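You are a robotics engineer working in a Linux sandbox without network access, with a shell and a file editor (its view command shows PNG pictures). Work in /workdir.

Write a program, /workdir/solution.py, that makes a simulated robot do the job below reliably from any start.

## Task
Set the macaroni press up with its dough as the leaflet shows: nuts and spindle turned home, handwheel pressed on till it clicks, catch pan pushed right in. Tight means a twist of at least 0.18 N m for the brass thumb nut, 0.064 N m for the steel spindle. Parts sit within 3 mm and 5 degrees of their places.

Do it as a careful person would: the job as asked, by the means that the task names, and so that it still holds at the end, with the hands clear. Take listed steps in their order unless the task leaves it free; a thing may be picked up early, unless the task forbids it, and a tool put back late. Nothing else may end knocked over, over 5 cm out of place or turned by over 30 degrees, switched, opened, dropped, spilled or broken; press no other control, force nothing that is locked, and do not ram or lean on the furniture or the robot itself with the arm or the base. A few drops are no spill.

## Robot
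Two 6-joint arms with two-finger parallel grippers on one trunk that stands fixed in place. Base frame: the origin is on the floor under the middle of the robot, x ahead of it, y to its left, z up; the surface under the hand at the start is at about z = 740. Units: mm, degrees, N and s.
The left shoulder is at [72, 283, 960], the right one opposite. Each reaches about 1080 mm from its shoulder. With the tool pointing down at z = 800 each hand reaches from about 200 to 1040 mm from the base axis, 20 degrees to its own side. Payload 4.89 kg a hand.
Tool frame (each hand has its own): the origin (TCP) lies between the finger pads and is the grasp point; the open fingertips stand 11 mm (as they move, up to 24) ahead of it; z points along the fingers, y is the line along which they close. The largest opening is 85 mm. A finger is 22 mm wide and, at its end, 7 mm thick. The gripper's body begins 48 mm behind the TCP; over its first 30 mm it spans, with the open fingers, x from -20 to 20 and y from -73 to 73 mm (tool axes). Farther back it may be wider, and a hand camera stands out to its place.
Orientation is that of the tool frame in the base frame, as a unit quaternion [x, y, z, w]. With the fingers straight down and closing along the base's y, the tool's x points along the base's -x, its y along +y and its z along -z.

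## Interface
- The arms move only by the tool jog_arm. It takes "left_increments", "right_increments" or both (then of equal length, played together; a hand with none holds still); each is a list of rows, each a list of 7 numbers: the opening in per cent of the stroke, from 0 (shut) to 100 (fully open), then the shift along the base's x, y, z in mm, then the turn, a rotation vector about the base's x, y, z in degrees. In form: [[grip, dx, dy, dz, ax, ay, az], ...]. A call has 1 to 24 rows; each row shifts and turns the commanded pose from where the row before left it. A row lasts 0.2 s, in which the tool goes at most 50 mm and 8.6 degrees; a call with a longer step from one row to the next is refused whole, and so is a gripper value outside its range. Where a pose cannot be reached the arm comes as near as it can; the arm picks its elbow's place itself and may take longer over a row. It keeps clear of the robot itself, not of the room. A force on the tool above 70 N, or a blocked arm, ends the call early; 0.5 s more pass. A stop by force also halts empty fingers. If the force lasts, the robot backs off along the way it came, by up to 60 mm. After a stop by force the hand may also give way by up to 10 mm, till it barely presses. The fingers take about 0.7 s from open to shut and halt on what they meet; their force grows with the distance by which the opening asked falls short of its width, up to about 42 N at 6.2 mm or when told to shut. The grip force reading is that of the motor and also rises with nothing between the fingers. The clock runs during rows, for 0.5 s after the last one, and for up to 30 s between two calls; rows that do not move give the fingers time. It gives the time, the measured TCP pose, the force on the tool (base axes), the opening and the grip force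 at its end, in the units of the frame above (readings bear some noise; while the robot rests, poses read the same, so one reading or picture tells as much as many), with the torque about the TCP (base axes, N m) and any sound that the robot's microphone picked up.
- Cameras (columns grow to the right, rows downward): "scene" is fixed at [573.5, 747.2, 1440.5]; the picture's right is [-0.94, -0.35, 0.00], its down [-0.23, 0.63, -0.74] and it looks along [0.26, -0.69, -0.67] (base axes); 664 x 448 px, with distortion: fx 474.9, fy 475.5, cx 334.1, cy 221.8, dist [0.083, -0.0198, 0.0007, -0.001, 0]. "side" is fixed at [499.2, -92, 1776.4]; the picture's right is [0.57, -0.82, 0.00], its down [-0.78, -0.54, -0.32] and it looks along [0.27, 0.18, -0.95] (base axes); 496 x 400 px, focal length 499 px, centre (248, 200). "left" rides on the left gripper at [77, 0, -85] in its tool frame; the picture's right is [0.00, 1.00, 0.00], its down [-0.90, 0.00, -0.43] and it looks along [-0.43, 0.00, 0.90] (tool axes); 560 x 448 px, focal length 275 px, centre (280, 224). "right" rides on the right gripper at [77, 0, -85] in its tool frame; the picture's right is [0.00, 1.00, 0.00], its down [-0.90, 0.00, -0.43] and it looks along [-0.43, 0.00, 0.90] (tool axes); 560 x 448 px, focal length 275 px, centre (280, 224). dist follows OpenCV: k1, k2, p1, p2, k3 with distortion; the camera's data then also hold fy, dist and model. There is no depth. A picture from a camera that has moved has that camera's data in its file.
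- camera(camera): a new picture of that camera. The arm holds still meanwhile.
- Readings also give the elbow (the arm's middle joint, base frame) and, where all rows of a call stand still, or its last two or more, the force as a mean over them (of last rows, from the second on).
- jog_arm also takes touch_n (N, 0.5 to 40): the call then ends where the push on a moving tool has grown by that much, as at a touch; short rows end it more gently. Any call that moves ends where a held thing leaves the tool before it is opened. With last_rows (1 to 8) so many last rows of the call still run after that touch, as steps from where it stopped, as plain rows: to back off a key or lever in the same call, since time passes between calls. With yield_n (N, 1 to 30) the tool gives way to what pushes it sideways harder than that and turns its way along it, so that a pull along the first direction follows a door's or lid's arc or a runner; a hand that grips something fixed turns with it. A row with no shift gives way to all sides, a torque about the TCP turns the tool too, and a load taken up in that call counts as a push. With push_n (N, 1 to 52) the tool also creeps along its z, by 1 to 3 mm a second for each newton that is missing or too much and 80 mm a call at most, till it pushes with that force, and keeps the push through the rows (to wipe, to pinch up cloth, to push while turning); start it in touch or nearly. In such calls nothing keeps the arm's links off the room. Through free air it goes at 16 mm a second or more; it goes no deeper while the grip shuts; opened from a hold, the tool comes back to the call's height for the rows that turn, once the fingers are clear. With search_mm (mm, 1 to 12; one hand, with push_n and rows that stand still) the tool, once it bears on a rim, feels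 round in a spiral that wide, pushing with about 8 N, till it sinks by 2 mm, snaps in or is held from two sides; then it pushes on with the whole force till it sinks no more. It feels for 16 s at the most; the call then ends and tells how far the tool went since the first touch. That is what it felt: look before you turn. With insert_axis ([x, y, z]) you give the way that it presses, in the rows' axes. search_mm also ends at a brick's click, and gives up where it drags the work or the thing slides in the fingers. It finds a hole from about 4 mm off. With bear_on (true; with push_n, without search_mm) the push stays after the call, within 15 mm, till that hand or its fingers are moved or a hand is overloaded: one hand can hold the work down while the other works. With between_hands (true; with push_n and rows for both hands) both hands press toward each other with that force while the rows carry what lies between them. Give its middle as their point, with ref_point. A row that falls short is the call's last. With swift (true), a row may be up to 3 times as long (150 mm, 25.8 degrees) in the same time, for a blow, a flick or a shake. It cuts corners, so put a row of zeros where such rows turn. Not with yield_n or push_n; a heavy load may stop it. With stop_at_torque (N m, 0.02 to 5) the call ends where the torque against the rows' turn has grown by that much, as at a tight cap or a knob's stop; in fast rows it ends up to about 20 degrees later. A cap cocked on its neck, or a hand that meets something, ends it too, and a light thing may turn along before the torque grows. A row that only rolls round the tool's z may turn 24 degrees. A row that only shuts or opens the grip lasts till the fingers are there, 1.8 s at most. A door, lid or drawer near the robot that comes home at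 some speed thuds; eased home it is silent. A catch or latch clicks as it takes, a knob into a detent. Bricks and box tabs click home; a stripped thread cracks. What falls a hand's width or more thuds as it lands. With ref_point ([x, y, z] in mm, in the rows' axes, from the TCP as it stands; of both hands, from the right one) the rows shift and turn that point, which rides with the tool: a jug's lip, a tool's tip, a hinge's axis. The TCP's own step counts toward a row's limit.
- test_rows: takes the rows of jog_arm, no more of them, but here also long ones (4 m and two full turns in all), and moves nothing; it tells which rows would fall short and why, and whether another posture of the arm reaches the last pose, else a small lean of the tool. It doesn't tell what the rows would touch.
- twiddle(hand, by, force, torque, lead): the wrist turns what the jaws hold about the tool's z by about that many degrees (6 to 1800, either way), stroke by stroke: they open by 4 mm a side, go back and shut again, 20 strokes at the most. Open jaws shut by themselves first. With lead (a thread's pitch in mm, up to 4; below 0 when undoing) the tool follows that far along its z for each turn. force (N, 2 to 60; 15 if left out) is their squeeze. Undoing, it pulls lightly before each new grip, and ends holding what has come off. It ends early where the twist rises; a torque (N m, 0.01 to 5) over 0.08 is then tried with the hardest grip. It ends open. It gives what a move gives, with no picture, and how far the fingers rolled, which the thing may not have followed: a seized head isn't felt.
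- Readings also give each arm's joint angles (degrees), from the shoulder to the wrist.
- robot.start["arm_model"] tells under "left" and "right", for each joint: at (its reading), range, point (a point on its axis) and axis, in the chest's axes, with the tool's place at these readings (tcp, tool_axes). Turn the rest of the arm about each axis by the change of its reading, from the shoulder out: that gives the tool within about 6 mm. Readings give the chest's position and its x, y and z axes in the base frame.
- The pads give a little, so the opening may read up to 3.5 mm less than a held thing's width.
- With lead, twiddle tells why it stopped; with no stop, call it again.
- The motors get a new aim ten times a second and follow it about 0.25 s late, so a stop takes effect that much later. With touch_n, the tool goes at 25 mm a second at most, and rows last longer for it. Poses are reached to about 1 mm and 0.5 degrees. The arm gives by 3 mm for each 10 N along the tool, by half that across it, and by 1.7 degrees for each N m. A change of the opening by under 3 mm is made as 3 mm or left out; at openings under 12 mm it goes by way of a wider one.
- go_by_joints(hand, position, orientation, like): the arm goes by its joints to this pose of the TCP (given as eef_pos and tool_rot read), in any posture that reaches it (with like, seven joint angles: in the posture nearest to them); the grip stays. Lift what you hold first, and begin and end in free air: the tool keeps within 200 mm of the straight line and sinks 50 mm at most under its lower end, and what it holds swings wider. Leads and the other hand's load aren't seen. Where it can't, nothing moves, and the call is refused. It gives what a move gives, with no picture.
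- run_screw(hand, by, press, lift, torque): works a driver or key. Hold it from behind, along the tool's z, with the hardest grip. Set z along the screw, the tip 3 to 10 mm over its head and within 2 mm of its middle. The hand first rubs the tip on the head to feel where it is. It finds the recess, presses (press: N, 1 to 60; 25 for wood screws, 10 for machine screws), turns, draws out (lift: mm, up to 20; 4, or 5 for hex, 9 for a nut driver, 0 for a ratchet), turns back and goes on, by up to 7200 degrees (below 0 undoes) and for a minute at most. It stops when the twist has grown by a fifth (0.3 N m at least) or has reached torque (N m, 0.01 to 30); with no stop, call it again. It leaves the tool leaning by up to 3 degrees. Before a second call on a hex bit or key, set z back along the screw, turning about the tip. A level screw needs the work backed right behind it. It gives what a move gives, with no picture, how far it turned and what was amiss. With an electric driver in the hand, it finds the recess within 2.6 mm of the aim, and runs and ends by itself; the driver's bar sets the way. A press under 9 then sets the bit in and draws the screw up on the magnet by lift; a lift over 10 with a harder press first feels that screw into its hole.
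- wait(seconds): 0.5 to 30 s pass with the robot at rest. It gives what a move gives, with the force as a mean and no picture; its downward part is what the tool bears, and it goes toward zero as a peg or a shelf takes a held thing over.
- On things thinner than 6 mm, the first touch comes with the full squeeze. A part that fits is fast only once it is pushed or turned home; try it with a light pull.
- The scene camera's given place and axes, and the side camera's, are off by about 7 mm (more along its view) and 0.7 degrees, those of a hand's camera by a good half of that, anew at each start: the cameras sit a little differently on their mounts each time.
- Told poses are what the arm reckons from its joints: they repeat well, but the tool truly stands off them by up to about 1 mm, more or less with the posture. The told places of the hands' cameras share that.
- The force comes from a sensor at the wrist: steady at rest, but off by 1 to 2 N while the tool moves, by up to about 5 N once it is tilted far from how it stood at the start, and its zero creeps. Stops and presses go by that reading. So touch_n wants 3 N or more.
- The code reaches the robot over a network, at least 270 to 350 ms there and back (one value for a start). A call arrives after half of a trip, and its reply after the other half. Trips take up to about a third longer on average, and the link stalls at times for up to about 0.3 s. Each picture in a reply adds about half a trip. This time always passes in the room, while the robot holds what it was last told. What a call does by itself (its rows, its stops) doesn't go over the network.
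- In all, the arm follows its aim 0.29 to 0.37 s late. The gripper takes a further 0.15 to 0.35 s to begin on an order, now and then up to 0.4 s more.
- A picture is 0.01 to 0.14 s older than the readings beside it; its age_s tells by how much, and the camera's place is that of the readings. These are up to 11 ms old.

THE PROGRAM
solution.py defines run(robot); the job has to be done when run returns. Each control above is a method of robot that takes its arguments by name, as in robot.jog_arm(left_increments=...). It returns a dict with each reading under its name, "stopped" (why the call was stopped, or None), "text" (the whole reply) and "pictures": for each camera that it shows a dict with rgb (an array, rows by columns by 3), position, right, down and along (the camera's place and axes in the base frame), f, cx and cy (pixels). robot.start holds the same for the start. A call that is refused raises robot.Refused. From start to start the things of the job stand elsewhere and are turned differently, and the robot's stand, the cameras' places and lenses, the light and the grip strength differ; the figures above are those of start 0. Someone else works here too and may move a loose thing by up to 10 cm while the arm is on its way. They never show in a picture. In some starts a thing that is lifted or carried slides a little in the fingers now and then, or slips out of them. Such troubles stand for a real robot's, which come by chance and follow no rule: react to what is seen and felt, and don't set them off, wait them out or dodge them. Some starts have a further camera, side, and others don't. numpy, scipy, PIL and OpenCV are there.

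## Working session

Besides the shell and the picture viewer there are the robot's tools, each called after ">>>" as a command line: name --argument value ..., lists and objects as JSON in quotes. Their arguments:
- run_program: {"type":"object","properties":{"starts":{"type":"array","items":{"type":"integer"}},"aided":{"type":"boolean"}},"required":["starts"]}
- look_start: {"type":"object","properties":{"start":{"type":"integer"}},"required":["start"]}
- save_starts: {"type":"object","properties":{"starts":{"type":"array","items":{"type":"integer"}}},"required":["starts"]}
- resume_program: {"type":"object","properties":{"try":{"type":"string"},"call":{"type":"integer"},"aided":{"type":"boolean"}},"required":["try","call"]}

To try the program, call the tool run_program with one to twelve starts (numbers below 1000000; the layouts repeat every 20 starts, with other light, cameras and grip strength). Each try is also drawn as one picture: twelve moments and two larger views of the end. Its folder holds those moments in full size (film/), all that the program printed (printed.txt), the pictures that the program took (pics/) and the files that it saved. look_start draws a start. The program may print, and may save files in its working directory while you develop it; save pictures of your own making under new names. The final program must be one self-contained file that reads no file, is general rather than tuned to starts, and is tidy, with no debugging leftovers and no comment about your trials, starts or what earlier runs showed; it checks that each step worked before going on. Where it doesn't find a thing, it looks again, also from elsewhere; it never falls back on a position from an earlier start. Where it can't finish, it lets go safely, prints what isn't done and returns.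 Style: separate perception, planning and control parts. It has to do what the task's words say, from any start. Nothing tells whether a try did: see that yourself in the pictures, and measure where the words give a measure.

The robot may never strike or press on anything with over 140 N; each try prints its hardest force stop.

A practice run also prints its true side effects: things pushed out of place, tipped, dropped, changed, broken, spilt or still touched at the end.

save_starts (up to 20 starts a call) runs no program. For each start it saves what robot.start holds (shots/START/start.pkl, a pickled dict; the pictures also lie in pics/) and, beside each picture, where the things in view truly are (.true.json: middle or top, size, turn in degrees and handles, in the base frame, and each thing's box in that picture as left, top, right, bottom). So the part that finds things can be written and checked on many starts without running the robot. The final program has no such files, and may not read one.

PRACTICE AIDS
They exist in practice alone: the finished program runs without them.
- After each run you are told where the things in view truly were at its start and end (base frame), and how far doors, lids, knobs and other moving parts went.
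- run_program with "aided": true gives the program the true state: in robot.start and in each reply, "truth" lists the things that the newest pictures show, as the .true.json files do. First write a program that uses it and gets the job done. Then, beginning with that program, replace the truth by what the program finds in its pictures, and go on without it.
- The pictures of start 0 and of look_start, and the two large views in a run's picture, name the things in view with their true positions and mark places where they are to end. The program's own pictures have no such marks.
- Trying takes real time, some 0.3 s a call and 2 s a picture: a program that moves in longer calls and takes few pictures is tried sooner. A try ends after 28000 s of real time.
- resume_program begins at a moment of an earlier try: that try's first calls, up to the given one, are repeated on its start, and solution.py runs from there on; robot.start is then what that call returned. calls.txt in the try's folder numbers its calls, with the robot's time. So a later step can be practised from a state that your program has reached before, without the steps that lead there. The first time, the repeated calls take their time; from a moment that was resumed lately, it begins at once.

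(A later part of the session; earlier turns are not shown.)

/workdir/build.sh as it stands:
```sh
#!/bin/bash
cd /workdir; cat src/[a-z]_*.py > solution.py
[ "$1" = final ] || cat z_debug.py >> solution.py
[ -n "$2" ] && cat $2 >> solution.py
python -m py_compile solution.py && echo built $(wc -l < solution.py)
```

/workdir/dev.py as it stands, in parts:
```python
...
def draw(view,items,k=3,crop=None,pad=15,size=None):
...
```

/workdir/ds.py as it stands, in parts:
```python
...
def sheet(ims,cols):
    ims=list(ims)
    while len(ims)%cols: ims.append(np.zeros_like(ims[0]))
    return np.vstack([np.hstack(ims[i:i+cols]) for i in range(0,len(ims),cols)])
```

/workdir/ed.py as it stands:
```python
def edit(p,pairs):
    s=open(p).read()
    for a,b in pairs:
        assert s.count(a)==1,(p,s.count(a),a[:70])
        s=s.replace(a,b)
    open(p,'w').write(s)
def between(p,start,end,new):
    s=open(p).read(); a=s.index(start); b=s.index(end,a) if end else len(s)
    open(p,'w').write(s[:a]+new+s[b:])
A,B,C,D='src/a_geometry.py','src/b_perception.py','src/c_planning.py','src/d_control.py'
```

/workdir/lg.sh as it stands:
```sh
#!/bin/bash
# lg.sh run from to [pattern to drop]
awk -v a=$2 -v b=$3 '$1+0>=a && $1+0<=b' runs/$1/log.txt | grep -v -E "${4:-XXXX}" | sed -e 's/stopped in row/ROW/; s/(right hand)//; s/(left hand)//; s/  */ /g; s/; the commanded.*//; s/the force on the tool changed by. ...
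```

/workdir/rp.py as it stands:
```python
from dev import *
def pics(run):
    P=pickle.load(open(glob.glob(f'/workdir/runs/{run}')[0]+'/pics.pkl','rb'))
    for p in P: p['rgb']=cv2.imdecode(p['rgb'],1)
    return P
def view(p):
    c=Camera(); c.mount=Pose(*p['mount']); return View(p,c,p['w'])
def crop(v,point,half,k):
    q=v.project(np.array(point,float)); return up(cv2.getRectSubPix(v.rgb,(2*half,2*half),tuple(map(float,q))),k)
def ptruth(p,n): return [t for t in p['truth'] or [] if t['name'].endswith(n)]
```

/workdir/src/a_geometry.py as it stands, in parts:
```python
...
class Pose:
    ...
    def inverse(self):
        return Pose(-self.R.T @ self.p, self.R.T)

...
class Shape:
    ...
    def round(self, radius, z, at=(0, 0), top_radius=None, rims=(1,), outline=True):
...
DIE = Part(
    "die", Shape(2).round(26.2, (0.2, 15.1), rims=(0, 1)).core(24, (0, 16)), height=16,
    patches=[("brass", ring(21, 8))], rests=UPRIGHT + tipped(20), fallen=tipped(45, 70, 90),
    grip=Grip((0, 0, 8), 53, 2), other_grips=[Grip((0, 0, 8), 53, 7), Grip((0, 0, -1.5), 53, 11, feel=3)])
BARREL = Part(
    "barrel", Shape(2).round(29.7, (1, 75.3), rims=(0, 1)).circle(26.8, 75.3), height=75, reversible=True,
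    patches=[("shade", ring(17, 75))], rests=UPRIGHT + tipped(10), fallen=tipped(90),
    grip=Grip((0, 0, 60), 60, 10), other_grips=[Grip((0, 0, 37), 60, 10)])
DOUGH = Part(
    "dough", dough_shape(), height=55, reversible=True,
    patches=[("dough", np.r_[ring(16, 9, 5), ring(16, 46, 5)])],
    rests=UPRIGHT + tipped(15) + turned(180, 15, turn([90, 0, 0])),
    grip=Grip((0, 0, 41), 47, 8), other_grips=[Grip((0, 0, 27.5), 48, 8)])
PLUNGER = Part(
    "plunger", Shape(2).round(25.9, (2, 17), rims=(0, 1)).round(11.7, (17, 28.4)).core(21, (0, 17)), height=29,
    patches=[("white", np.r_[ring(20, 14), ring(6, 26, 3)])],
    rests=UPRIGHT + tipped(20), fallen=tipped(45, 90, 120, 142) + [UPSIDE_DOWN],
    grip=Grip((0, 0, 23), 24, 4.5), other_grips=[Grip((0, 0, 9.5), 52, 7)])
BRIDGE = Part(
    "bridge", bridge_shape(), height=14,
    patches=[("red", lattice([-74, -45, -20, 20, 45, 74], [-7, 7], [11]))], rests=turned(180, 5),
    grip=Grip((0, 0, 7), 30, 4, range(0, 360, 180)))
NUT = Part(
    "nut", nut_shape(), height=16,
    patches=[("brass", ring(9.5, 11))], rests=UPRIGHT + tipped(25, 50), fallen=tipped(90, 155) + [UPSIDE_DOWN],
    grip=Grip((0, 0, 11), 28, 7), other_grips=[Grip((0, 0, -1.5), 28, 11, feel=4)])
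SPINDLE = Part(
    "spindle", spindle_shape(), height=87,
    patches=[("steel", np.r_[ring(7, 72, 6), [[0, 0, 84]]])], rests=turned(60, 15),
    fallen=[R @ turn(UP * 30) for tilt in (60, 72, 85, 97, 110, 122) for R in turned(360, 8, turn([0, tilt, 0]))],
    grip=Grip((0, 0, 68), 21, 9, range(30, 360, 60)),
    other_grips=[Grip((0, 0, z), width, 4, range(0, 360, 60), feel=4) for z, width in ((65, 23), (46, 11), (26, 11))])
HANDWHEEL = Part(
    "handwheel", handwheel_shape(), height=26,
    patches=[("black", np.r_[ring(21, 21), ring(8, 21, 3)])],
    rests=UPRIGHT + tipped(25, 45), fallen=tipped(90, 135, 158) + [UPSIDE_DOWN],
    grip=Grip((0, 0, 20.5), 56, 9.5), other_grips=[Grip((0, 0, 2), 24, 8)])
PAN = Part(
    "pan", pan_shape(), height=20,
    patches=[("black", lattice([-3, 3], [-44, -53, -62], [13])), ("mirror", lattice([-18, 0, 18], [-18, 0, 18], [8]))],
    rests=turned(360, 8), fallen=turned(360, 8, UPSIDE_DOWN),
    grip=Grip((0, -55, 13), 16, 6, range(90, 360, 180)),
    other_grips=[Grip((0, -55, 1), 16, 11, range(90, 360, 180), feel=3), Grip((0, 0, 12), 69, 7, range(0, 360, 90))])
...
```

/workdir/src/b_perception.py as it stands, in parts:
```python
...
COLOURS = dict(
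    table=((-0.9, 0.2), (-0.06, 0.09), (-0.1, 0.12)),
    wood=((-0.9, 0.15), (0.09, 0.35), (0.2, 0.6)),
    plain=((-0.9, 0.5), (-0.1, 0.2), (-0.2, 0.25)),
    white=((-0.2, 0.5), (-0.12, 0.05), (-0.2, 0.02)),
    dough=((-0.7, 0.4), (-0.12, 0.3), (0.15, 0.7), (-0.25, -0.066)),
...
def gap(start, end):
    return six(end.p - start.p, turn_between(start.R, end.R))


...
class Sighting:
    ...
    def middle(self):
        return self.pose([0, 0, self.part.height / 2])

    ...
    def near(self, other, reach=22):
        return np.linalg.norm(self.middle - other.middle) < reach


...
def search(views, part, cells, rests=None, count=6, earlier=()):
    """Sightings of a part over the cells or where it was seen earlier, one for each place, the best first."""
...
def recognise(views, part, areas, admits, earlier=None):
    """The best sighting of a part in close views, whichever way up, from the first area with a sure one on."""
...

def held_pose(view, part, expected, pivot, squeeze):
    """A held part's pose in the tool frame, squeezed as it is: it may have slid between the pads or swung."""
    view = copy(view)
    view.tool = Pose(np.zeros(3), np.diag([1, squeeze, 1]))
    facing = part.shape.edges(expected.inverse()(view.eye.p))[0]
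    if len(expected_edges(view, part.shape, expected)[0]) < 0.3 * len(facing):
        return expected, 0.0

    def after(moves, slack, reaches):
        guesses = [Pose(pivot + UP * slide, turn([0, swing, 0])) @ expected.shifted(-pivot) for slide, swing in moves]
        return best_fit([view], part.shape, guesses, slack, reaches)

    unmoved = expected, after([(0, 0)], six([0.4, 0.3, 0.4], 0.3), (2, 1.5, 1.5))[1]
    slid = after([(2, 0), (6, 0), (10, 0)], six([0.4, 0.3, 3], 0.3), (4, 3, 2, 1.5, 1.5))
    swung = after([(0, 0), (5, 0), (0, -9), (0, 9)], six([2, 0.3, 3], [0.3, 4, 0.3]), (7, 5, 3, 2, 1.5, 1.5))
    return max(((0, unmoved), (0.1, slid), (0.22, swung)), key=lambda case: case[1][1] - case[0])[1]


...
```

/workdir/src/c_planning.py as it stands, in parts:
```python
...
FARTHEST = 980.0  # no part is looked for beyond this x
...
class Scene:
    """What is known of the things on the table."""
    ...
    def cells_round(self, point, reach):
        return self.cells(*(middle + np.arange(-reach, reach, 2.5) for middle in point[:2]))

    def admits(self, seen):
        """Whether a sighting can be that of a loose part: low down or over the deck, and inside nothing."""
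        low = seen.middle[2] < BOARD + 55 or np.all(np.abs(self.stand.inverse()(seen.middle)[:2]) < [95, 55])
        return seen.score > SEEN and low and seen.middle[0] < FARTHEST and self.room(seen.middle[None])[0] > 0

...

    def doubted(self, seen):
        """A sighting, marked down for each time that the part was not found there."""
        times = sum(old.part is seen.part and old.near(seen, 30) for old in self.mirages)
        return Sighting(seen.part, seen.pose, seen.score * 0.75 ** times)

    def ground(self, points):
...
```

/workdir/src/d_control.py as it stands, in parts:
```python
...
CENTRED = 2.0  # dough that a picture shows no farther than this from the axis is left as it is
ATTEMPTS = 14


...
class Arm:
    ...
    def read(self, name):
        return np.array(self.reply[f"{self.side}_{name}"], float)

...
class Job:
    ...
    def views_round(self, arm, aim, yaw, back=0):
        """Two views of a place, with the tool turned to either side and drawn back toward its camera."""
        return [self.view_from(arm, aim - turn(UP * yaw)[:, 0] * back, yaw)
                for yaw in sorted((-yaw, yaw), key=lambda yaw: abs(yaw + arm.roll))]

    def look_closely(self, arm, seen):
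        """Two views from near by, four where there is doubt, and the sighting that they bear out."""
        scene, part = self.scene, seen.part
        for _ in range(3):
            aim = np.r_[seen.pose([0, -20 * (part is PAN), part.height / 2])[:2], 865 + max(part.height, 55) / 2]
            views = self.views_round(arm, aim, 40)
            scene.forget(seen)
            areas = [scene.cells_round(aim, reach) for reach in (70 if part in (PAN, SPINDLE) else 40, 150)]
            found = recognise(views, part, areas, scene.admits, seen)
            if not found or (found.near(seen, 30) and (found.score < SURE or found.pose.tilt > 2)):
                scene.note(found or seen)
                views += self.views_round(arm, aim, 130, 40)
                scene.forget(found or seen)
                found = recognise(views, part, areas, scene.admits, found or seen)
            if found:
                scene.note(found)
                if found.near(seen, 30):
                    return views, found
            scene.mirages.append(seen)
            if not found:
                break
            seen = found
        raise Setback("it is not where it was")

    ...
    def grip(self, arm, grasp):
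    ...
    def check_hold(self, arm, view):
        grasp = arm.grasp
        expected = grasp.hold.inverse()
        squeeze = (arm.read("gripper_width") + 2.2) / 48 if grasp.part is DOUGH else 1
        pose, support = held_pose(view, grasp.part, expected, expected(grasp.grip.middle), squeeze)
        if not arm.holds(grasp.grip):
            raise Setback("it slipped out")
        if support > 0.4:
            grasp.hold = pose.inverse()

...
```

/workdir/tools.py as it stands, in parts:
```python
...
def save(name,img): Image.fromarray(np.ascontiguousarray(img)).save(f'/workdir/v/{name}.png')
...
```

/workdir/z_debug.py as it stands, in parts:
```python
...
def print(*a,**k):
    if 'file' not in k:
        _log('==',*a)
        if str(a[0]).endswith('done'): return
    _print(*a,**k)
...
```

```bash
cd /workdir && cat mk_close.py | head -40; cat z_debug.py; ./lg.sh 038_start316 0 60 | head -50
```

```text
# data set of close views: (run, part, view indices, middle, tilt) for each recognise line
from rp import *
import re
D=[]
for f in sorted(glob.glob('runs/03[0234578]_*/log.txt')):
    run=f.split('/')[1]
    for l in open(f):
        m=re.search(r'recognise (\w+) \[([\d, ]+)\] (None|([\d.]+) ev-?\d+ t(\d+) \[([^\]]*)\])(.*)',l)
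        if m: D.append(dict(run=run,part=m[1],idx=eval('['+m[2]+']'),score=float(m[4] or 0),tilt=int(m[5] or 0),mid=m[6] and np.array(m[6].split(),float),truth=eval(m[7].strip() or '[]')))
pickle.dump(D,open('close.pkl','wb')); print(len(D))


# ---------------------------------------------------------------- development only
import pickle as _pk, traceback as _tb, time as _time
np.set_printoptions(precision=2,suppress=True,linewidth=200)
_LOG=open('log.txt','w'); _PICS=[]; _T=[0.0]; _TRUTH={}
def _log(*a): print(f'{_T[0]:6.1f}',*a,file=_LOG,flush=True)
def _ps(p): return 'None' if p is None else f'{p.p.round(1)} y{p.yaw:.0f} t{p.tilt:.1f}'
def _wrap(owner,name,after):
    f=owner[name] if isinstance(owner,dict) else getattr(owner,name)
    def g(*a,**k):
        r=f(*a,**k); after(r,*a,**k); return r
    if isinstance(owner,dict): owner[name]=g
    else: setattr(owner,name,g)
def _truth(reply):
    for t in reply.get('truth') or []:
        if 'nut' in t['name']: _TRUTH.setdefault('nut',{})[t['centre'][2]>900,round(t['centre'][0]/40),round(t['centre'][1]/40)]=t
        else: _TRUTH[t['name'].split()[-1]]=t
    _TRUTH['last']=reply.get('truth')
def _tr(name): return [(*map(int,t['centre']),int(t.get('yaw')),int(t.get('tilt'))) for t in _TRUTH.get('last') or [] if t['name'].endswith(name)]
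def _jog(r,arm,steps,**o):
    _T[0]=arm.reply.get('time_s',_T[0]); _truth(arm.reply)
    _log(f'  jog {arm.side[0]} n{len(steps)} {o or ""} p{arm.pose.p.round(1)} roll{arm.roll:.0f} w{arm.read("gripper_width")}/{arm.opening:.0f} ff{arm.read("finger_force")} F{arm.read("contact_force")} Mz{arm.read("moment")[2]}',(r or '')[:130],arm.reply.get('heard') or '')
_wrap(Arm,'jog',_jog)
def _look(arm):
    r=arm.robot.camera(camera=arm.side); pic=r['pictures'][arm.side]; _truth(r)
    v=View(pic,arm.camera,arm.read('gripper_width')); v.index=len(_PICS); g=arm.grasp
    _PICS.append(dict(pic,rgb=cv2.imencode('.png',pic['rgb'])[1],side=arm.side,w=float(arm.read('gripper_width')),mount=(arm.camera.mount.p,arm.camera.mount.R),truth=r.get('truth'),
        stand=arm.scene.stand and (arm.scene.stand.p,arm.scene.stand.R),seated=len(arm.scene.seated),held=g and (g.part.name,g.hold.p,g.hold.R)))
    _log(f' look #{v.index} {arm.side[0]}',(v.tool.p-arm.pose.p).round(1)); return v
Arm.look=_look
G=globals()
_wrap(G,'search',lambda r,views,part,*a,**k:len(views) not in (2,4) and _log(' search',part.name,[v.index for v in views],[f'{s.score:.2f} {_ps(s.pose)}' for s in r[:3]]))
_wrap(G,'recognise',lambda r,views,part,*c:_log(' recognise',part.name,[v.index for v in views],r and f'{r.score:.2f} ev{evidence(views,r):.0f} t{r.pose.tilt:.0f} {r.middle.round(1)}',_tr(part.name)))
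_wrap(G,'calibrate',lambda r,cam,*a:_log(' calibrate',_ps(r[0]),f'{r[1]:.2f}',gap(NOMINAL_MOUNT,cam.mount)*[1,1,1,57,57,57]))
_wrap(G,'held_pose',lambda r,v,part,e,pv,sq:_log(' held',part.name,f'{r[1]:.2f}',gap(e,r[0])*[1,1,1,57,57,57],'at',(v.tool@r[0])([0,0,part.height/2]).round(1),f't{(v.tool@r[0]).tilt:.0f}',_tr(part.name)))
for _n in ('plan_grasp','plan_pan_grasp'):
    _wrap(G,_n,lambda r,*a:_log(' grasp',f'{r[0]:.2f}',r[1] and f'grip {r[1].grip.middle} lean {r[1].lean} spare {r[1].spare} {_ps(r[1].tool)}'))
for _n in ('plan_seating','plan_put_down','plan_pan_push'):
    _wrap(G,_n,lambda r,*a,_n=_n:_log(' '+_n,f'{r[0]:.2f}',_ps(r[1])))
_wrap(G,'plan_pan_turn',lambda r,*a:_log(' pan turn',r))
_wrap(G,'height_over_seat',lambda r,v,seat,*a:_log(' seat check',seat.part.name,r,_tr(seat.part.name)))
_wrap(G,'dough_offset',lambda r,v,h:_log(' dough offset',r[:2].round(1),'|%.1f|'%np.linalg.norm(r),'barrel',(fit([v],BARREL.shape,h.shifted(-UP*12),six([1.5,1.5,.3],.05),(4,3,2,1.5,1.5))[0].p-h.p)[:2].round(1),_tr('dough'),_tr('barrel'),_tr('stand')))
_wrap(G,'on_press',lambda r,v,part,*a:_log(' on press',part.name,r and f'{r.score:.2f} {_ps(r.pose)}'))
_wrap(G,'track_stand',lambda r,v,e,c:_log(' stand',_ps(r[0]),'moved %.1f'%np.linalg.norm((r[0].p-e.p)[:2]),_tr('stand'),'%.2f'%r[1]))
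_wrap(Job,'pan_pose',lambda r,j:_log(' pan on stand',_ps(r),_tr('pan')))
_wrap(Job,'lower',lambda r,j,a,seat,tool:_log(' lowered',seat.part.name,(a.pose.p-tool.p).round(1),_tr(seat.part.name)))
_wrap(Screwing,'_turn',lambda r,s,*a,**k:_log(f' screw height {s.height:.1f} twist {s.arm.read("moment")[2]-s.zero:.2f}',_tr('nut' if s.thread.pitch<2 else 'spindle')))
_print=print
def print(*a,**k):
    if 'file' not in k:
        _log('==',*a)
        if str(a[0]).endswith('done'): return
    _print(*a,**k)
_run=run
def run(robot):
    try: _run(robot)
    except Exception: _log(_tb.format_exc()); _print(_tb.format_exc()[-600:])
    finally: _log('END'); _pk.dump(_PICS,open('pics.pkl','wb'))
 2.6 jog l n9 p[ 430.2 420. 1039.4] roll21 w85.2/85 ff0.1 F[-0.3 0.2 -0.2] Mz0.01 
 6.0 jog r n12 p[ 700.1 -0.2 1045. ] roll23 w85.2/85 ff0.2 F[ 0.1 -0.1 0.4] Mz0.01 
 6.0 look #0 r [ 0.1 -0. 0.4]
 6.0 search stand [0] ['0.30 [553.1 120.4 739.8] y-9 t0.0', '0.30 [545.6 75.5 740. ] y178 t0.0', '0.22 [577.8 78.3 740. ] y169 t0.0']
 9.3 jog r n7 p[ 599.6 -120.1 1044.4] roll17 w85.2/85 ff0.1 F[ 0.7 0.4 -0.2] Mz0.0 
 9.3 look #1 r [-0.1 0.1 0.5]
 9.3 search stand [1] ['0.48 [549. 85. 740.3] y171 t0.0', '0.23 [556.9 124.6 740.1] y-11 t0.0']
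 14.3 jog r n15 p[ 563.5 110.8 1000.8] roll-24 w85.2/85 ff0.0 F[0.2 0. 0.2] Mz0.0 
 14.3 look #2 r [0.1 0.3 0.2]
 18.6 jog r n14 p[ 619.9 85.2 1029.6] roll29 w85.2/85 ff0.1 F[-0.2 -0.2 -0.1] Mz0.0 
 18.6 look #3 r [-0. -0. 0.3]
 23.2 jog r n16 p[ 564. 59.5 1000. ] roll93 w85.2/85 ff0.0 F[-0.1 -0.1 0.3] Mz0.01 
 23.2 look #4 r [-0.1 -0.4 0.2]
 23.2 search stand [3] ['0.51 [548. 80.4 740.5] y171 t0.0', '0.29 [568.5 77.6 740.2] y172 t0.0', '0.19 [554.1 124.9 740.1] y-12 t0.0']
 23.2 calibrate [551.4 80. 740.3] y171 t0.0 0.76 [-3.88 0.38 6.57 0.23 -0.24 0. ]
 29.4 jog r n19 p[ 500.9 -250.3 1044.9] roll5 w85.2/85 ff0.1 F[0. 0.4 0.1] Mz-0.01 
 29.4 look #5 r [0.2 0. 0.4]
 32.2 jog r n7 p[ 661.5 -220. 1045.3] roll6 w85.2/85 ff0.1 F[-0.2 -0.3 -0.1] Mz0.0 
 32.2 look #6 r [ 0. -0.2 0.1]
 35.3 jog r n8 p[ 581.2 -90.5 1045.1] roll20 w85.2/85 ff0.0 F[ 0.4 -0.2 0. ] Mz0.0 
 35.3 look #7 r [-0.1 0.3 0.1]
 35.3 search leaflet [5, 6, 7] ['0.59 [785.9 90.6 740.1] y-88 t55.0', '0.37 [787.9 112.7 740. ] y-97 t55.0', '0.35 [788.1 69.8 740. ] y-87 t55.0']
 35.3 search bridge [5, 6, 7] ['0.57 [558. 30. 746.4] y173 t2.8', '0.57 [ 465.7 -110.2 748.8] y29 t6.4', '0.55 [531.4 33.5 747.4] y171 t1.4']
 35.3 search nut [5, 6, 7] ['0.85 [ 558.2 -234.9 749.5] y-0 t4.2', '0.83 [605.9 -68.6 750.7] y-0 t5.2']
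 35.3 search spindle [5, 6, 7] ['0.72 [ 666.2 -218.3 749.8] y23 t5.1', '0.49 [622.2 74.3 807.8] y53 t2.3', '0.41 [ 593.7 -431.3 745.8] y26 t3.2']
 35.3 search handwheel [5, 6, 7] ['0.89 [ 638.2 -155.5 748. ] y180 t9.9', '0.40 [963.9 35.5 747.7] y0 t38.4']
 35.3 == right side: done
 46.2 jog r n14 p[ 430.1 -420.1 1040. ] roll-21 w85.2/85 ff0.1 F[-0.1 0. 0.4] Mz0.0 
 50.2 jog l n15 p[ 565.5 53.8 1000.2] roll37 w85.2/85 ff0.1 F[-0.4 0.1 -0.2] Mz0.02 
 50.2 look #8 l [0.3 0.1 0. ]
 54.5 jog l n14 p[ 622.2 80.1 1030.4] roll-18 w85.2/85 ff0.0 F[0.5 0.4 0.2] Mz0.02 
 54.5 look #9 l [ 0.3 0.1 -0.3]
 58.9 jog l n15 p[566.2 105.9 999.9] roll-79 w85.2/85 ff0.0 F[0. 0.2 0. ] Mz0.01 
 58.9 look #10 l [-0.1 0.1 -0.1]
 58.9 search stand [9] ['0.59 [555.3 79.5 740.7] y171 t0.0', '0.29 [578. 76. 740.2] y170 t0.0', '0.21 [563.7 125.6 740.2] y-9 t0.0']
 58.9 calibrate [550.6 80.3 739.2] y171 t0.0 0.75 [ 1.89 0.24 7.18 -0.07 0.17 0.04]
```

```bash
cd /workdir && cat > t100.py <<'E'
# dough colour: survey scores (true and false) and close-view scores, new against old colours
from rp import *
import sys,re
OLD=((-0.35, 0.3), (-0.06, 0.115), (0.13, 0.6)); NEW=COLOURS['dough']
runs=sorted(f.split('/')[1] for f in glob.glob('runs/03[78]_*/log.txt'))[int(sys.argv[1])::2]
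for run in runs:
    P=pics(run); L=open(f'runs/{run}/log.txt').read()
    idx=eval(re.search(r'search dough (\[[\d, ]+\])',L)[1])
    m=re.search(r'recognise dough (\[[\d, ]+\])',L); cidx=eval(m[1])
    other=[eval(re.search(r'recognise %s (\[[\d, ]+\])'%n,L)[1]) for n in ('die','plunger','nut')]
    line=run
    for name,col in (('old',OLD),('new',NEW)):
        COLOURS['dough']=col
        vs=[view(P[i]) for i in idx]; sc=Scene(); sc.stand=Pose(*P[idx[0]]['stand']); y=sc.stand.p[1]
        cells=sc.cells(np.arange(330,FARTHEST,3),y+np.arange(0,560,3))
        f=[s for s in search(vs,DOUGH,cells,DOUGH.rests,30) if sc.admits(s)]
        line+=f'\n   {name} '+' '.join(f'{s.score:.2f}{s.middle.round(0)}' for s in f[:3])
        if name=='new':
            for ci in [cidx]+other:
                vs=[view(P[i]) for i in ci]; aim=(vs[0].tool.p+vs[1].tool.p)/2
                r=recognise(vs,DOUGH,[sc.cells_round(aim,k) for k in (40,150)],sc.admits)
                line+=' | '+(f'{r.score:.2f} t{r.pose.tilt:.0f}{r.middle.round(0)}' if r else 'None')
    print(line,flush=True)
E
(OMP_NUM_THREADS=1 python t100.py 0 > /tmp/a0.txt 2>&1 &  OMP_NUM_THREADS=1 python t100.py 1 > /tmp/a1.txt 2>&1; wait); cat /tmp/a0.txt /tmp/a1.txt | sed 's/\. / /g; s/\.\]/]/g'
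```

```text
037_start300
   old 0.71[698 354 776]
   new 0.74[698 354 776] | 0.73 t0[698 354 777] | 0.66 t0[698 354 777] | None | None
037_start302
   old 0.65[648 176 775]
   new 0.70[648 176 775] | 0.72 t0[648 176 776] | 0.53 t0[648 175 776] | None | None
037_start304
   old 0.52[654 412 764]
   new 0.65[654 412 764] | 0.52 t90[654 412 764] | None | None | None
037_start306
   old 0.64[522 267 764]
   new 0.69[522 267 764] | 0.63 t90[522 266 764] | None | None | None
037_start308
   old 0.83[521 289 774]
   new 0.83[521 289 774] | 0.77 t0[526 293 776] | 0.75 t0[526 293 776] | None | None
038_start310
   old 0.62[468 224 765]
   new 0.73[468 224 765] | 0.72 t97[469 224 764] | 0.65 t90[469 224 764] | None | None
038_start312
   old 0.72[577 262 776]
   new 0.77[577 262 776] | 0.75 t0[578 262 776] | 0.69 t0[578 262 777] | None | None
038_start314
   old 0.60[537 451 762]
   new 0.66[537 451 762] | 0.59 t90[538 452 764] | None | None | None
Traceback (most recent call last):
  File "/workdir/t100.py", line 10, in <module>
    other=[eval(re.search(r'recognise %s (\[[\d, ]+\])'%n,L)[1]) for n in ('die','plunger','nut')]
                ~~~~~~~~~~~~~~~~~~~~~~~~~~~~~~~~~~~~~~~~~~~~^^^
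TypeError: 'NoneType' object is not subscriptable
037_start301
   old 0.85[492 259 776]
   new 0.89[492 259 776] | 0.82 t0[493 260 776] | 0.71 t0[492 259 777] | None | None
037_start303
   old 0.77[611 300 776]
   new 0.81[611 300 776] | 0.78 t0[611 300 777] | 0.65 t0[611 300 777] | None | None
037_start305
   old 0.51[541 413 764]
   new 0.64[541 413 764] | 0.59 t90[541 414 764] | None | None | None
037_start307
   old 0.71[507 312 770]
   new 0.78[507 312 771] | 0.82 t13[506 312 771] | 0.68 t13[507 311 772] | None | None
037_start309
   old 0.63[560 411 763]
   new 0.72[560 411 763] | 0.57 t90[560 410 764] | 0.57 t90[560 410 764] | None | None
038_start311
   old 0.61[599 367 765]
   new 0.69[599 367 765] | 0.60 t90[600 367 764] | None | None | None
038_start313
   old 0.75[532 324 776]
   new 0.76[532 324 776] | 0.76 t0[531 323 776] | 0.68 t0[531 323 776] | None | None
038_start315
   old 0.82[610 244 775]
   new 0.80[610 244 775] | 0.82 t0[609 244 776] | 0.72 t0[609 243 777] | None | None
038_start317
   old 0.77[604 237 776]
   new 0.82[604 237 776] | 0.79 t0[604 237 776] | 0.67 t0[604 237 776] | None | None
038_start319
   old 0.81[612 217 775] 0.44[592 216 760]
   new 0.70[614 220 778] 0.43[590 211 761] | 0.79 t0[612 217 777] | 0.67 t0[612 217 777] | None | None
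```

View /workdir/v/a.png

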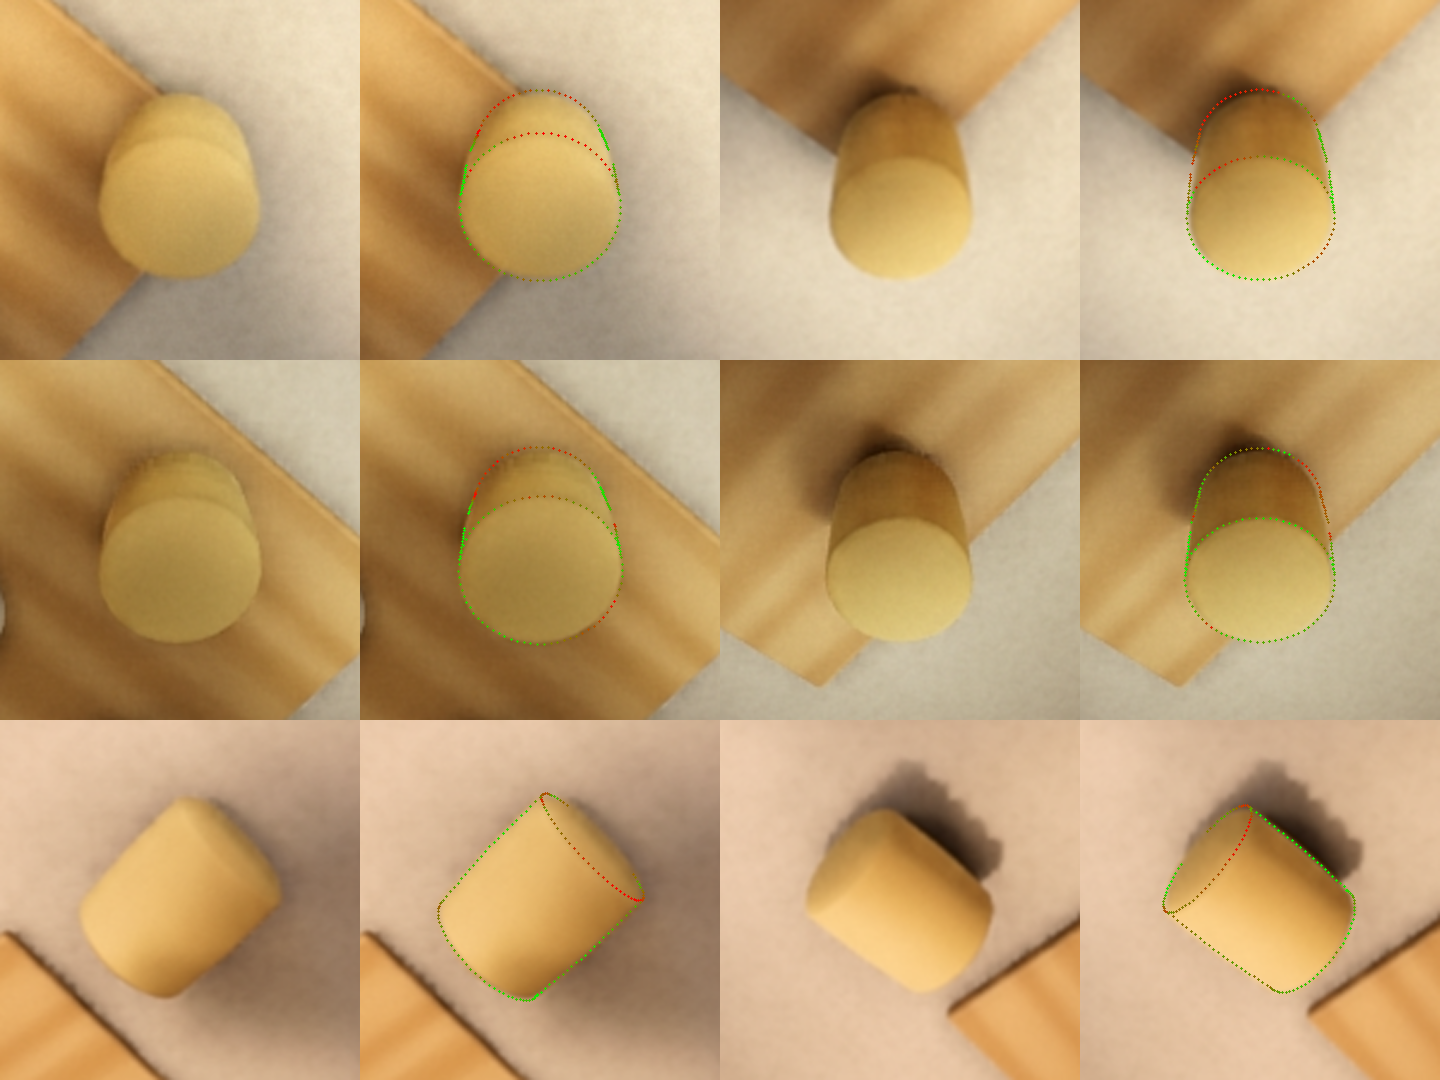

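```bash
cd /workdir && grep -n -E "barrel|==" runs/038_start316/log.txt | head -60 | cut -c1-200
```

```text
27:  35.3 == right side: done
44:  71.8  search barrel [11, 12, 13] ['0.69 [685.2 257.8 748.4] y135 t0.3']
48:  71.8 == left side: done
49:  71.8 == pan found: done
84: 126.2 == die: done
89: 134.3  recognise barrel [20, 21] 0.69 ev197 t0 [685.1 257.9 785.9] []
100: 153.9  held barrel 0.33 [0. 0. 0. 0. 0. 0.] at [550.6  80.5 985. ] t0 []
104: 158.2  held barrel 0.30 [0. 0. 0. 0. 0. 0.] at [550.8  80.3 868.4] t0 []
109: 179.7  lowered barrel [-0.5  0.5 20.4] []
113: 183.0  held barrel 0.34 [0. 0. 0. 0. 0. 0.] at [550.3  80.2 980.7] t0 []
117: 187.2  held barrel 0.30 [0. 0. 0. 0. 0. 0.] at [551.3  79.8 868.6] t0 []
122: 208.6  lowered barrel [-0.7  0.1 19.6] []
126: 211.9  held barrel 0.32 [0. 0. 0. 0. 0. 0.] at [550.9  80.8 980.4] t0 []
130: 216.2  held barrel 0.39 [ 1.39 -0.07  4.57  0.07 -0.27 -0.  ] at [549.9  80.2 864.8] t0 []
135: 237.8  lowered barrel [-1.3 -1.2 18.8] []
136: 237.8 == barrel: it does not go in
142: 248.4 == barrel: stopped in row 15 (left hand): the held thing left the tool; the commanded pose is now the measured one
150: 260.0  on press barrel None
151: 260.0  seat check barrel inf []
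155: 264.6  on press barrel None
156: 264.6  seat check barrel inf []
160: 269.3  on press barrel None
161: 269.3  seat check barrel inf []
166: 278.6  recognise barrel [32, 33] 0.60 ev140 t0 [532.3 373.8 785.9] []
171: 287.3  recognise barrel [34, 35] 0.74 ev226 t0 [532.6 374.  786. ] []
182: 307.8  held barrel 0.84 [0. 0. 0. 0. 0. 0.] at [550.4  80.  983.8] t0 []
186: 311.9  held barrel 0.76 [0. 0. 0. 0. 0. 0.] at [551.4  79.7 868.9] t0 []
191: 318.9  lowered barrel [ 0.2 -0.3  0.4] []
197: 324.5  on press barrel 0.82 [549.3  80.4 809.7] y171 t0.7
198: 324.5  seat check barrel 0.3003046515062806 []
199: 324.5 == barrel: done
219: 368.2 == dough: it gives way in the fingers
246: 429.9 == dough: stopped in row 17 (left hand): the held thing left the tool; the commanded pose is now the measured one
289: 498.5 == dough: it is not where it was
348: 613.0 == dough: it is not where it was
420: 745.3 == dough: it is not where it was
479: 857.4 == dough: it is not where it was
551: 989.5 == dough: it is not where it was
610:1102.0 == dough: it is not where it was
682:1233.7 == dough: it is not where it was
741:1344.6 == dough: it is not where it was
813:1477.5 == dough: it is not where it was
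872:1588.6 == dough: it is not where it was
944:1720.2 == dough: it is not where it was
1003:1832.4 == dough: it is not where it was
1021:1853.7 == press: dough: given up
1022:1853.7 == Not in place: dough, plunger, bridge, nut, nut, spindle, handwheel, pan
```

```bash
cd /workdir && ./lg.sh 038_start316 134 182; cat > t101.py <<'E'
from rp import *
P=pics('038_start316'); ims=[]
for i in (22,23,24,28,37,38):
    p=P[i]; v=view(p); it=[]
    if p['held']: it=[(BARREL.shape,v.tool@Pose(*p['held'][1:]).inverse())]
    ims.append(draw(v,it,k=1))
save('a',sheet(ims,3))
E
python t101.py
```

```text
 134.3 jog l n14 p[685.7 257.2 902.2] roll-42 w85.2/85 ff0.1 F[-0.3 -0.3 -0.3] Mz0.01 
 134.3 look #21 l [0.3 0.1 0.4]
 134.3 recognise barrel [20, 21] 0.69 ev197 t0 [685.1 257.9 785.9] []
 134.3 grasp 0.00 grip (0, 0, 60) lean 0 spare 20 [685.1 257.9 817.1] y-180 t180.0
 139.3 jog l n11 p[685. 257.7 867.3] roll-3 w80.3/80 ff0.0 F[-0.6 0.2 0.3] Mz0.02 
 139.3 look #22 l [ 0.3 -0. -0. ]
 143.4 jog l n13 {'touch_n': 5.0} p[685.6 257.8 818. ] roll-3 w80.3/80 ff0.1 F[-0.1 0.1 -0.4] Mz0.0 
 144.7 jog l n2 p[685.5 257.8 818. ] roll-3 w80.3/80 ff0.0 F[-0.2 0. -0.4] Mz0.01 
 147.0 jog l n1 p[685.6 257.8 818. ] roll-3 w59.1/0 ff53.3 F[ 0.3 0.3 -0.4] Mz0.01 
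 149.2 jog l n6 p[685.2 257.7 842.2] roll-3 w58.8/0 ff52.4 F[ 0.2 -0.4 -3.3] Mz0.01 
 149.2 plan_seating 0.04 [ 0. 0. 70.] y135 t0.0
 153.9 jog l n18 p[ 550.9 80.2 1016.8] roll-13 w58.8/0 ff51.9 F[-0.4 0.3 -2.8] Mz0.02 
 153.9 look #23 l [0.3 0.1 0.1]
 153.9 held barrel 0.33 [0. 0. 0. 0. 0. 0.] at [550.6 80.5 985. ] t0 []
 153.9 stand [550.7 80.2 739.6] y171 t0.0 moved 0.4 [] 0.72
 158.2 jog l n11 p[551.2 80.3 900.3] roll-13 w58.8/0 ff51.9 F[-0.1 0.2 -2.9] Mz0.0 
 158.2 look #24 l [ 0.2 -0.2 -0. ]
 158.2 held barrel 0.30 [0. 0. 0. 0. 0. 0.] at [550.8 80.3 868.4] t0 []
 158.2 stand [550.1 79.8 739.2] y171 t0.0 moved 0.7 [] 0.76
 160.8 jog l n3 p[550.6 79.9 900.1] roll-13 w58.8/0 ff51.7 F[0.8 1.1 1.2] Mz0.03 
 162.2 jog l n12 {'touch_n': 5.0} p[550.3 80. 900. ] roll-13 w58.8/0 ff52.0 F[ 0.1 0.3 -2.6] Mz0.01 ROW 3 : TOUCH
 179.7 jog l n3 {'push_n': 10, 'search_mm': 4, 'insert_axis': [0, 0, -1]} p[550.2 80.2 899. ] roll-14 w58.8/0 ff52.0 F[-1.5 0.1 4. ] Mz0.01 
 179.7 lowered barrel [-0.5 0.5 20.4] []
 179.7 plan_seating 0.04 [ 0. 0. 70.] y135 t0.0
```

View /workdir/v/a.png

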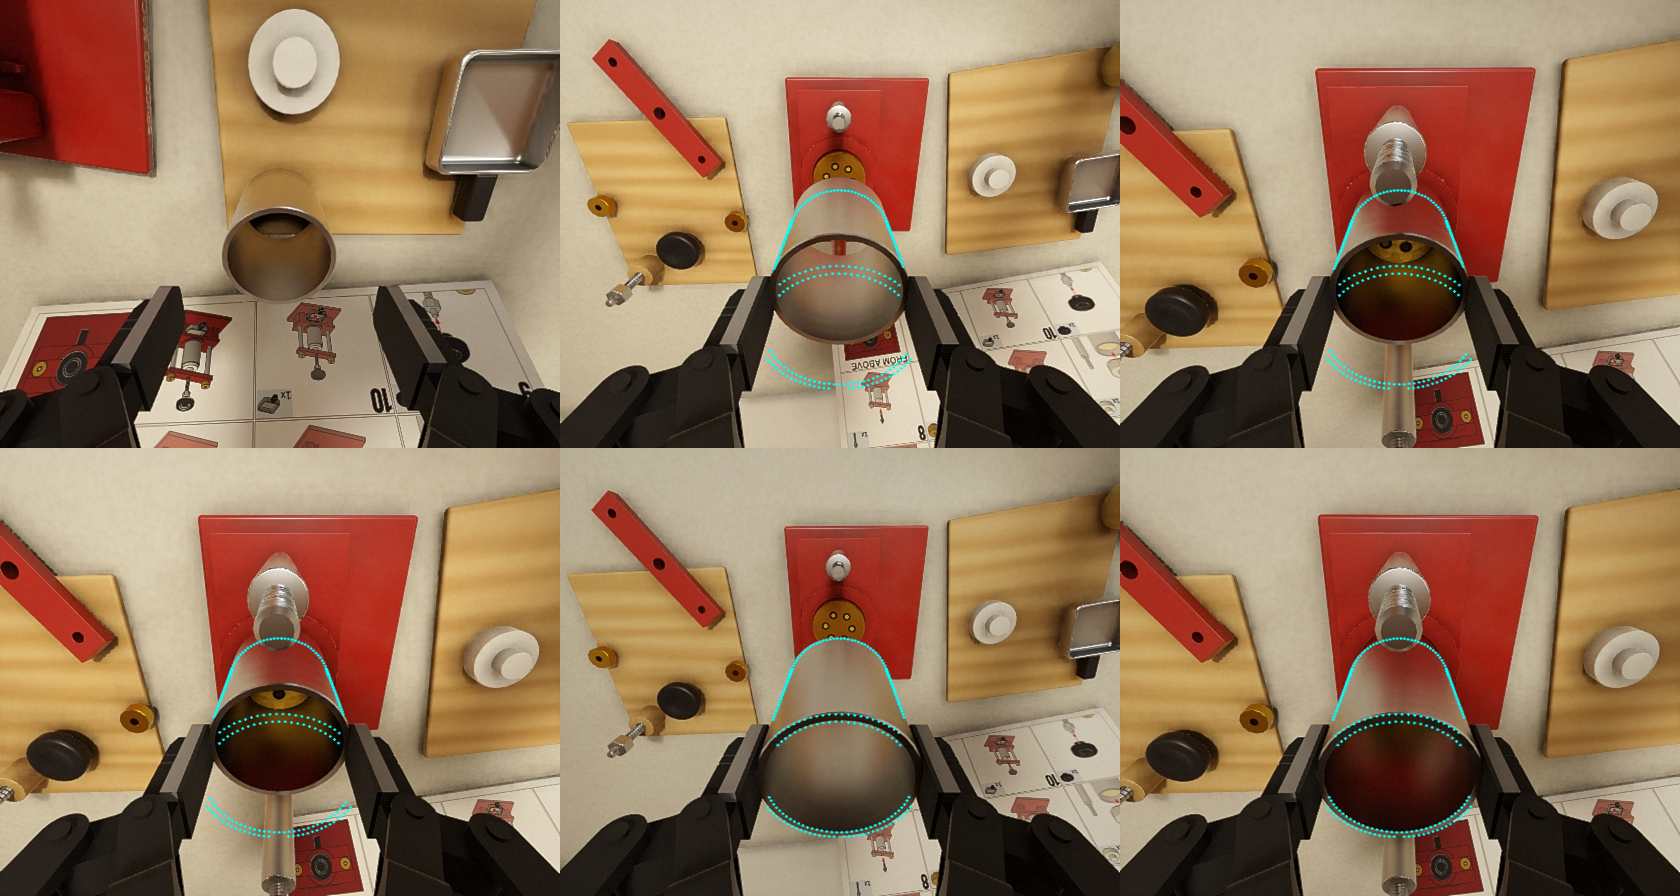

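```bash
cd /workdir && python - <<'E'
from ed import *
edit(B,[
('''def held_pose(view, part, expected, pivot, squeeze):''','''def held_pose(view, part, grip, expected, squeeze):'''),
('''        return expected, 0.0

    def after(''','''        return expected, 0.0
    pivot, slides = expected(grip.middle), np.arange(2, part.height - grip.middle[2] + grip.depth + 1, 4)[:6]

    def after('''),
('''    slid = after([(2, 0), (6, 0), (10, 0)], six''','''    slid = after([(slide, 0) for slide in slides], six'''),
])
edit(D,[
('''        expected = grasp.hold.inverse()
        squeeze = (arm.read("gripper_width") + 2.2) / 48 if grasp.part is DOUGH else 1
        pose, support = held_pose(view, grasp.part, expected, expected(grasp.grip.middle), squeeze)
''','''        squeeze = (arm.read("gripper_width") + 2.2) / 48 if grasp.part is DOUGH else 1
        pose, support = held_pose(view, grasp.part, grasp.grip, grasp.hold.inverse(), squeeze)
''')])
edit('z_debug.py',[("lambda r,v,part,e,pv,sq:","lambda r,v,part,gr,e,sq:")])
E
grep -h " held " runs/03[78]_*/log.txt | awk '{n[$3]++; if($4<0.45) l[$3]=l[$3]" "$4} END{for(k in n) print k,n[k],l[k]}'
cat > t102.py <<'E'
from rp import *
import sys,re
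PART={p.name:p for p in (DIE,BARREL,DOUGH,PLUNGER,BRIDGE,NUT,SPINDLE,HANDWHEEL,PAN)}
runs=sorted(f.split('/')[1] for f in glob.glob('runs/03[23478]_*/log.txt'))[int(sys.argv[1])::2]
for run in runs:
    P=pics(run); L=open(f'runs/{run}/log.txt').read().split('\n')
    for a,b in zip(L,L[1:]):
        m=re.search(r'held (\w+) ([\d.]+) \[([^\]]*)\]',b); k=re.search(r'look #(\d+)',a)
        if not(m and k): continue
        p=P[int(k[1])]; part=PART[m[1]]; e=Pose(*p['held'][1:]).inverse()
        if e.tilt<170 and part is not PAN: continue
        pose,s=held_pose(view(p),part,part.grip,e,(p['w']+2.2)/48 if part is DOUGH else 1)
        g=gap(e,pose)*[1,1,1,57,57,57]; old=np.array(m[3].split(),float)
        if np.abs(g-old).max()>1 or s<0.42: print(run,k[1],part.name,'old',m[2],old.round(1),'new %.2f'%s,g.round(1),flush=True)
E
(OMP_NUM_THREADS=1 python t102.py 0 > /tmp/a0.txt 2>&1 &  OMP_NUM_THREADS=1 python t102.py 1 > /tmp/a1.txt 2>&1; wait); cat /tmp/a0.txt /tmp/a1.txt | sed 's/  */ /g; s/-0\. /0 /g; s/\. / /g; s/\.\]/]/g' | grep -v 'new 0.00' | head -70
```

```text
plunger: 1 
pan 18  0.00 0.00 0.00 0.00 0.00 0.00 0.00 0.00 0.00 0.00 0.00 0.00 0.00 0.00 0.00 0.00
dough: 3 
spindle 36 
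barrel 49  0.33 0.30 0.34 0.30 0.32 0.39
barrel: 1 
nut 77 
l 19 
dough 46 
die 43 
handwheel 22  0.31 0.31
nut: 2 
die: 1 
pan: 2 
plunger 36 
handwheel: 1 
bridge 37 
spindle: 1 
r 10 
034_start251 58 dough old 0.17 [0 0 0 0 0 0] new 0.17 [0 0 0 0 0 0]
038_start316 23 barrel old 0.33 [0 0 0 0 0 0] new 0.83 [ 1.7 0.1 20.5 0 0.4 0 ]
038_start316 24 barrel old 0.30 [0 0 0 0 0 0] new 0.71 [ 1.2 0 20.9 0 0.4 0 ]
038_start316 25 barrel old 0.34 [0 0 0 0 0 0] new 0.83 [ 1.4 -0.1 19.8 0.1 0.3 0 ]
038_start316 26 barrel old 0.30 [0 0 0 0 0 0] new 0.74 [ 1 -0.1 20.1 0.1 0.3 0 ]
038_start316 27 barrel old 0.32 [0 0 0 0 0 0] new 0.81 [ 1.7 0 19 0 0.5 0 ]
038_start316 28 barrel old 0.39 [ 1.4 -0.1 4.6 0.1 -0.3 0 ] new 0.73 [ 1.2 0 19.4 0.1 0.5 0 ]
```

```bash
cd /workdir && python - <<'E'
from ed import *
edit(C,[
('''    def doubted(self, seen):
        """A sighting, marked down for each time that the part was not found there."""
        times = sum(old.part is seen.part and old.near(seen, 30) for old in self.mirages)
        return Sighting(seen.part, seen.pose, seen.score * 0.75 ** times)
''','''    def vain_looks(self, seen):
        """How often a close look has not found the part at this place."""
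        return sum(old.part is seen.part and old.near(seen, 30) for old in self.mirages)

    def doubted(self, seen):
        return Sighting(seen.part, seen.pose, seen.score * 0.75 ** self.vain_looks(seen))
''')])
edit(D,[
('''            aim = np.r_[seen.pose([0, -20 * (part is PAN), part.height / 2])[:2], 865 + max(part.height, 55) / 2]
            views = self.views_round(arm, aim, 40)
''','''            yaw, height = CLOSE_VIEWS[scene.vain_looks(seen) % len(CLOSE_VIEWS)]
            aim = np.r_[seen.pose([0, -20 * (part is PAN), part.height / 2])[:2], height + max(part.height, 55) / 2]
            views = self.views_round(arm, aim, yaw)
'''),
('''views += self.views_round(arm, aim, 130, 40)''','''views += self.views_round(arm, aim, yaw + 90, 40)'''),
('''ATTEMPTS = 14
''','''CLOSE_VIEWS = (40, 865), (60, 900), (25, 935)  # yaw and height; each look that was in vain is followed by another
ATTEMPTS = 14
''')])
E
./build.sh debug; cp -r src src_v9; grep -n -B3 -A12 "held handwheel 0.31" runs/03[78]_*/log.txt | cut -c1-190 | head -60
```

```text
built 2093
runs/038_start313/log.txt-535- 979.0  plan_put_down 2.49 [ 471.5 -177.5  766. ] y-159 t85.0
runs/038_start313/log.txt-536- 986.2   jog r n25  p[ 477.1 -187.4  807.1] roll40 w25.5/0 ff31.0 F[-0.1  1.9 -0.9] Mz0.12  
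runs/038_start313/log.txt-537- 986.2  look #84 r [-0.7  0.3  0.2]
runs/038_start313/log.txt:538: 986.2  held handwheel 0.31 [0. 0. 0. 0. 0. 0.] at [ 464.5 -166.   797.5] t85 []
runs/038_start313/log.txt-539- 988.6   jog r n4  p[ 476.9 -187.3  800.7] roll41 w25.5/0 ff30.6 F[ 0.3  1.8 -1.5] Mz0.13  
runs/038_start313/log.txt-540- 992.4   jog r n14 {'touch_n': 3} p[ 477.2 -187.4  777.6] roll41 w25.5/0 ff31.0 F[ 0.1  1.8 -1.2] Mz0.11 stopped in row 14 (right hand): the force on the tool c
runs/038_start313/log.txt-541- 994.4   jog r n1  p[ 477.2 -187.5  777.6] roll40 w85.2/85 ff0.1 F[ 0.2  2.1 -0.8] Mz0.14  
runs/038_start313/log.txt-542- 996.7   jog r n7  p[ 493.9 -217.5  806.2] roll37 w85.2/85 ff0.0 F[ 0.5  2.  -1.7] Mz0.13  
runs/038_start313/log.txt-543-1000.9   jog r n16  p[ 465.3 -166.7  893. ] roll56 w85.2/85 ff0.2 F[ 1.1 -0.9 -0.2] Mz0.02  
runs/038_start313/log.txt-544-1000.9  look #85 r [-0.1 -0.3  0.1]
runs/038_start313/log.txt-545-1005.3   jog r n14  p[ 465.5 -166.6  892.2] roll-24 w85.2/85 ff0.2 F[1.1 0.  0.1] Mz0.02  
runs/038_start313/log.txt-546-1005.3  look #86 r [-0.3  0.2 -0.1]
runs/038_start313/log.txt-547-1005.3  recognise handwheel [85, 86] 0.50 ev51 t90 [ 459.8 -162.   767.8] []
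runs/038_start313/log.txt-548-1013.6   jog r n16  p[ 490.8 -196.2  892.6] roll-118 w85.2/85 ff0.2 F[ 0.9  0.3 -0.5] Mz-0.01  
runs/038_start313/log.txt-549-1013.6  look #87 r [-0.6  0.2  0. ]
runs/038_start313/log.txt-550-1023.2   jog r n35  p[ 490.3 -136.   892.5] roll140 w85.2/85 ff0.0 F[ 0.8 -0.6 -0.3] Mz0.02  
--
runs/038_start313/log.txt-560-1051.6  plan_put_down 0.39 [ 450. -164.  740.] y90 t0.0
runs/038_start313/log.txt-561-1056.8   jog r n20  p[ 449.6 -170.5  796.6] roll-102 w55.2/0 ff30.8 F[-0.3  0.3 -0.4] Mz-0.06  
runs/038_start313/log.txt-562-1056.8  look #90 r [-0.6  0.6  0.5]
runs/038_start313/log.txt:563:1056.8  held handwheel 0.31 [0. 0. 0. 0. 0. 0.] at [ 449.  -163.4  783. ] t0 []
runs/038_start313/log.txt-564-1059.3   jog r n4  p[ 450.1 -169.7  791.8] roll-101 w55.2/0 ff31.0 F[-0.4  0.3 -1.2] Mz-0.04  
runs/038_start313/log.txt-565-1062.9   jog r n14 {'touch_n': 3} p[ 450.4 -171.   768.2] roll-102 w55.2/0 ff31.0 F[-0.1  0.2 -0.1] Mz-0.05 stopped in row 14 (right hand): the force on the too
runs/038_start313/log.txt-566-1064.5   jog r n1  p[ 450.4 -171.   768.2] roll-102 w75.9/76 ff0.0 F[-0.4 -0.3 -0.5] Mz-0.06  
runs/038_start313/log.txt-567-1066.8   jog r n7  p[ 450.1 -202.9  800.3] roll-108 w75.9/76 ff0.0 F[-0.2  0.6 -0.8] Mz-0.05  
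runs/038_start313/log.txt-568-1073.9   jog r n25  p[ 450.3 -163.2  892.1] roll-23 w85.2/85 ff0.0 F[ 1.  -0.4 -0.2] Mz0.02  
runs/038_start313/log.txt-569-1073.9  look #91 r [-0.2  0.2  0.3]
runs/038_start313/log.txt-570-1078.3   jog r n14  p[ 449.8 -164.1  892.9] roll57 w85.2/85 ff0.1 F[ 0.7 -0.2 -0.3] Mz0.0  
runs/038_start313/log.txt-571-1078.3  look #92 r [ 0.1  0.2 -0.1]
runs/038_start313/log.txt-572-1078.3  recognise handwheel [91, 92] 0.87 ev135 t0 [ 450.4 -164.1  753.1] []
runs/038_start313/log.txt-573-1078.3  grasp 0.00 grip (0, 0, 20.5) lean 0 spare 20 [ 450.4 -164.1  770.9] y-164 t180.0
runs/038_start313/log.txt-574-1085.6   jog r n15  p[ 450.6 -165.1  820.6] roll1 w75.9/76 ff0.0 F[0.8 0.  0.3] Mz0.03  
runs/038_start313/log.txt-575-1085.6  look #93 r [-0.3  0.2  0.3]
```

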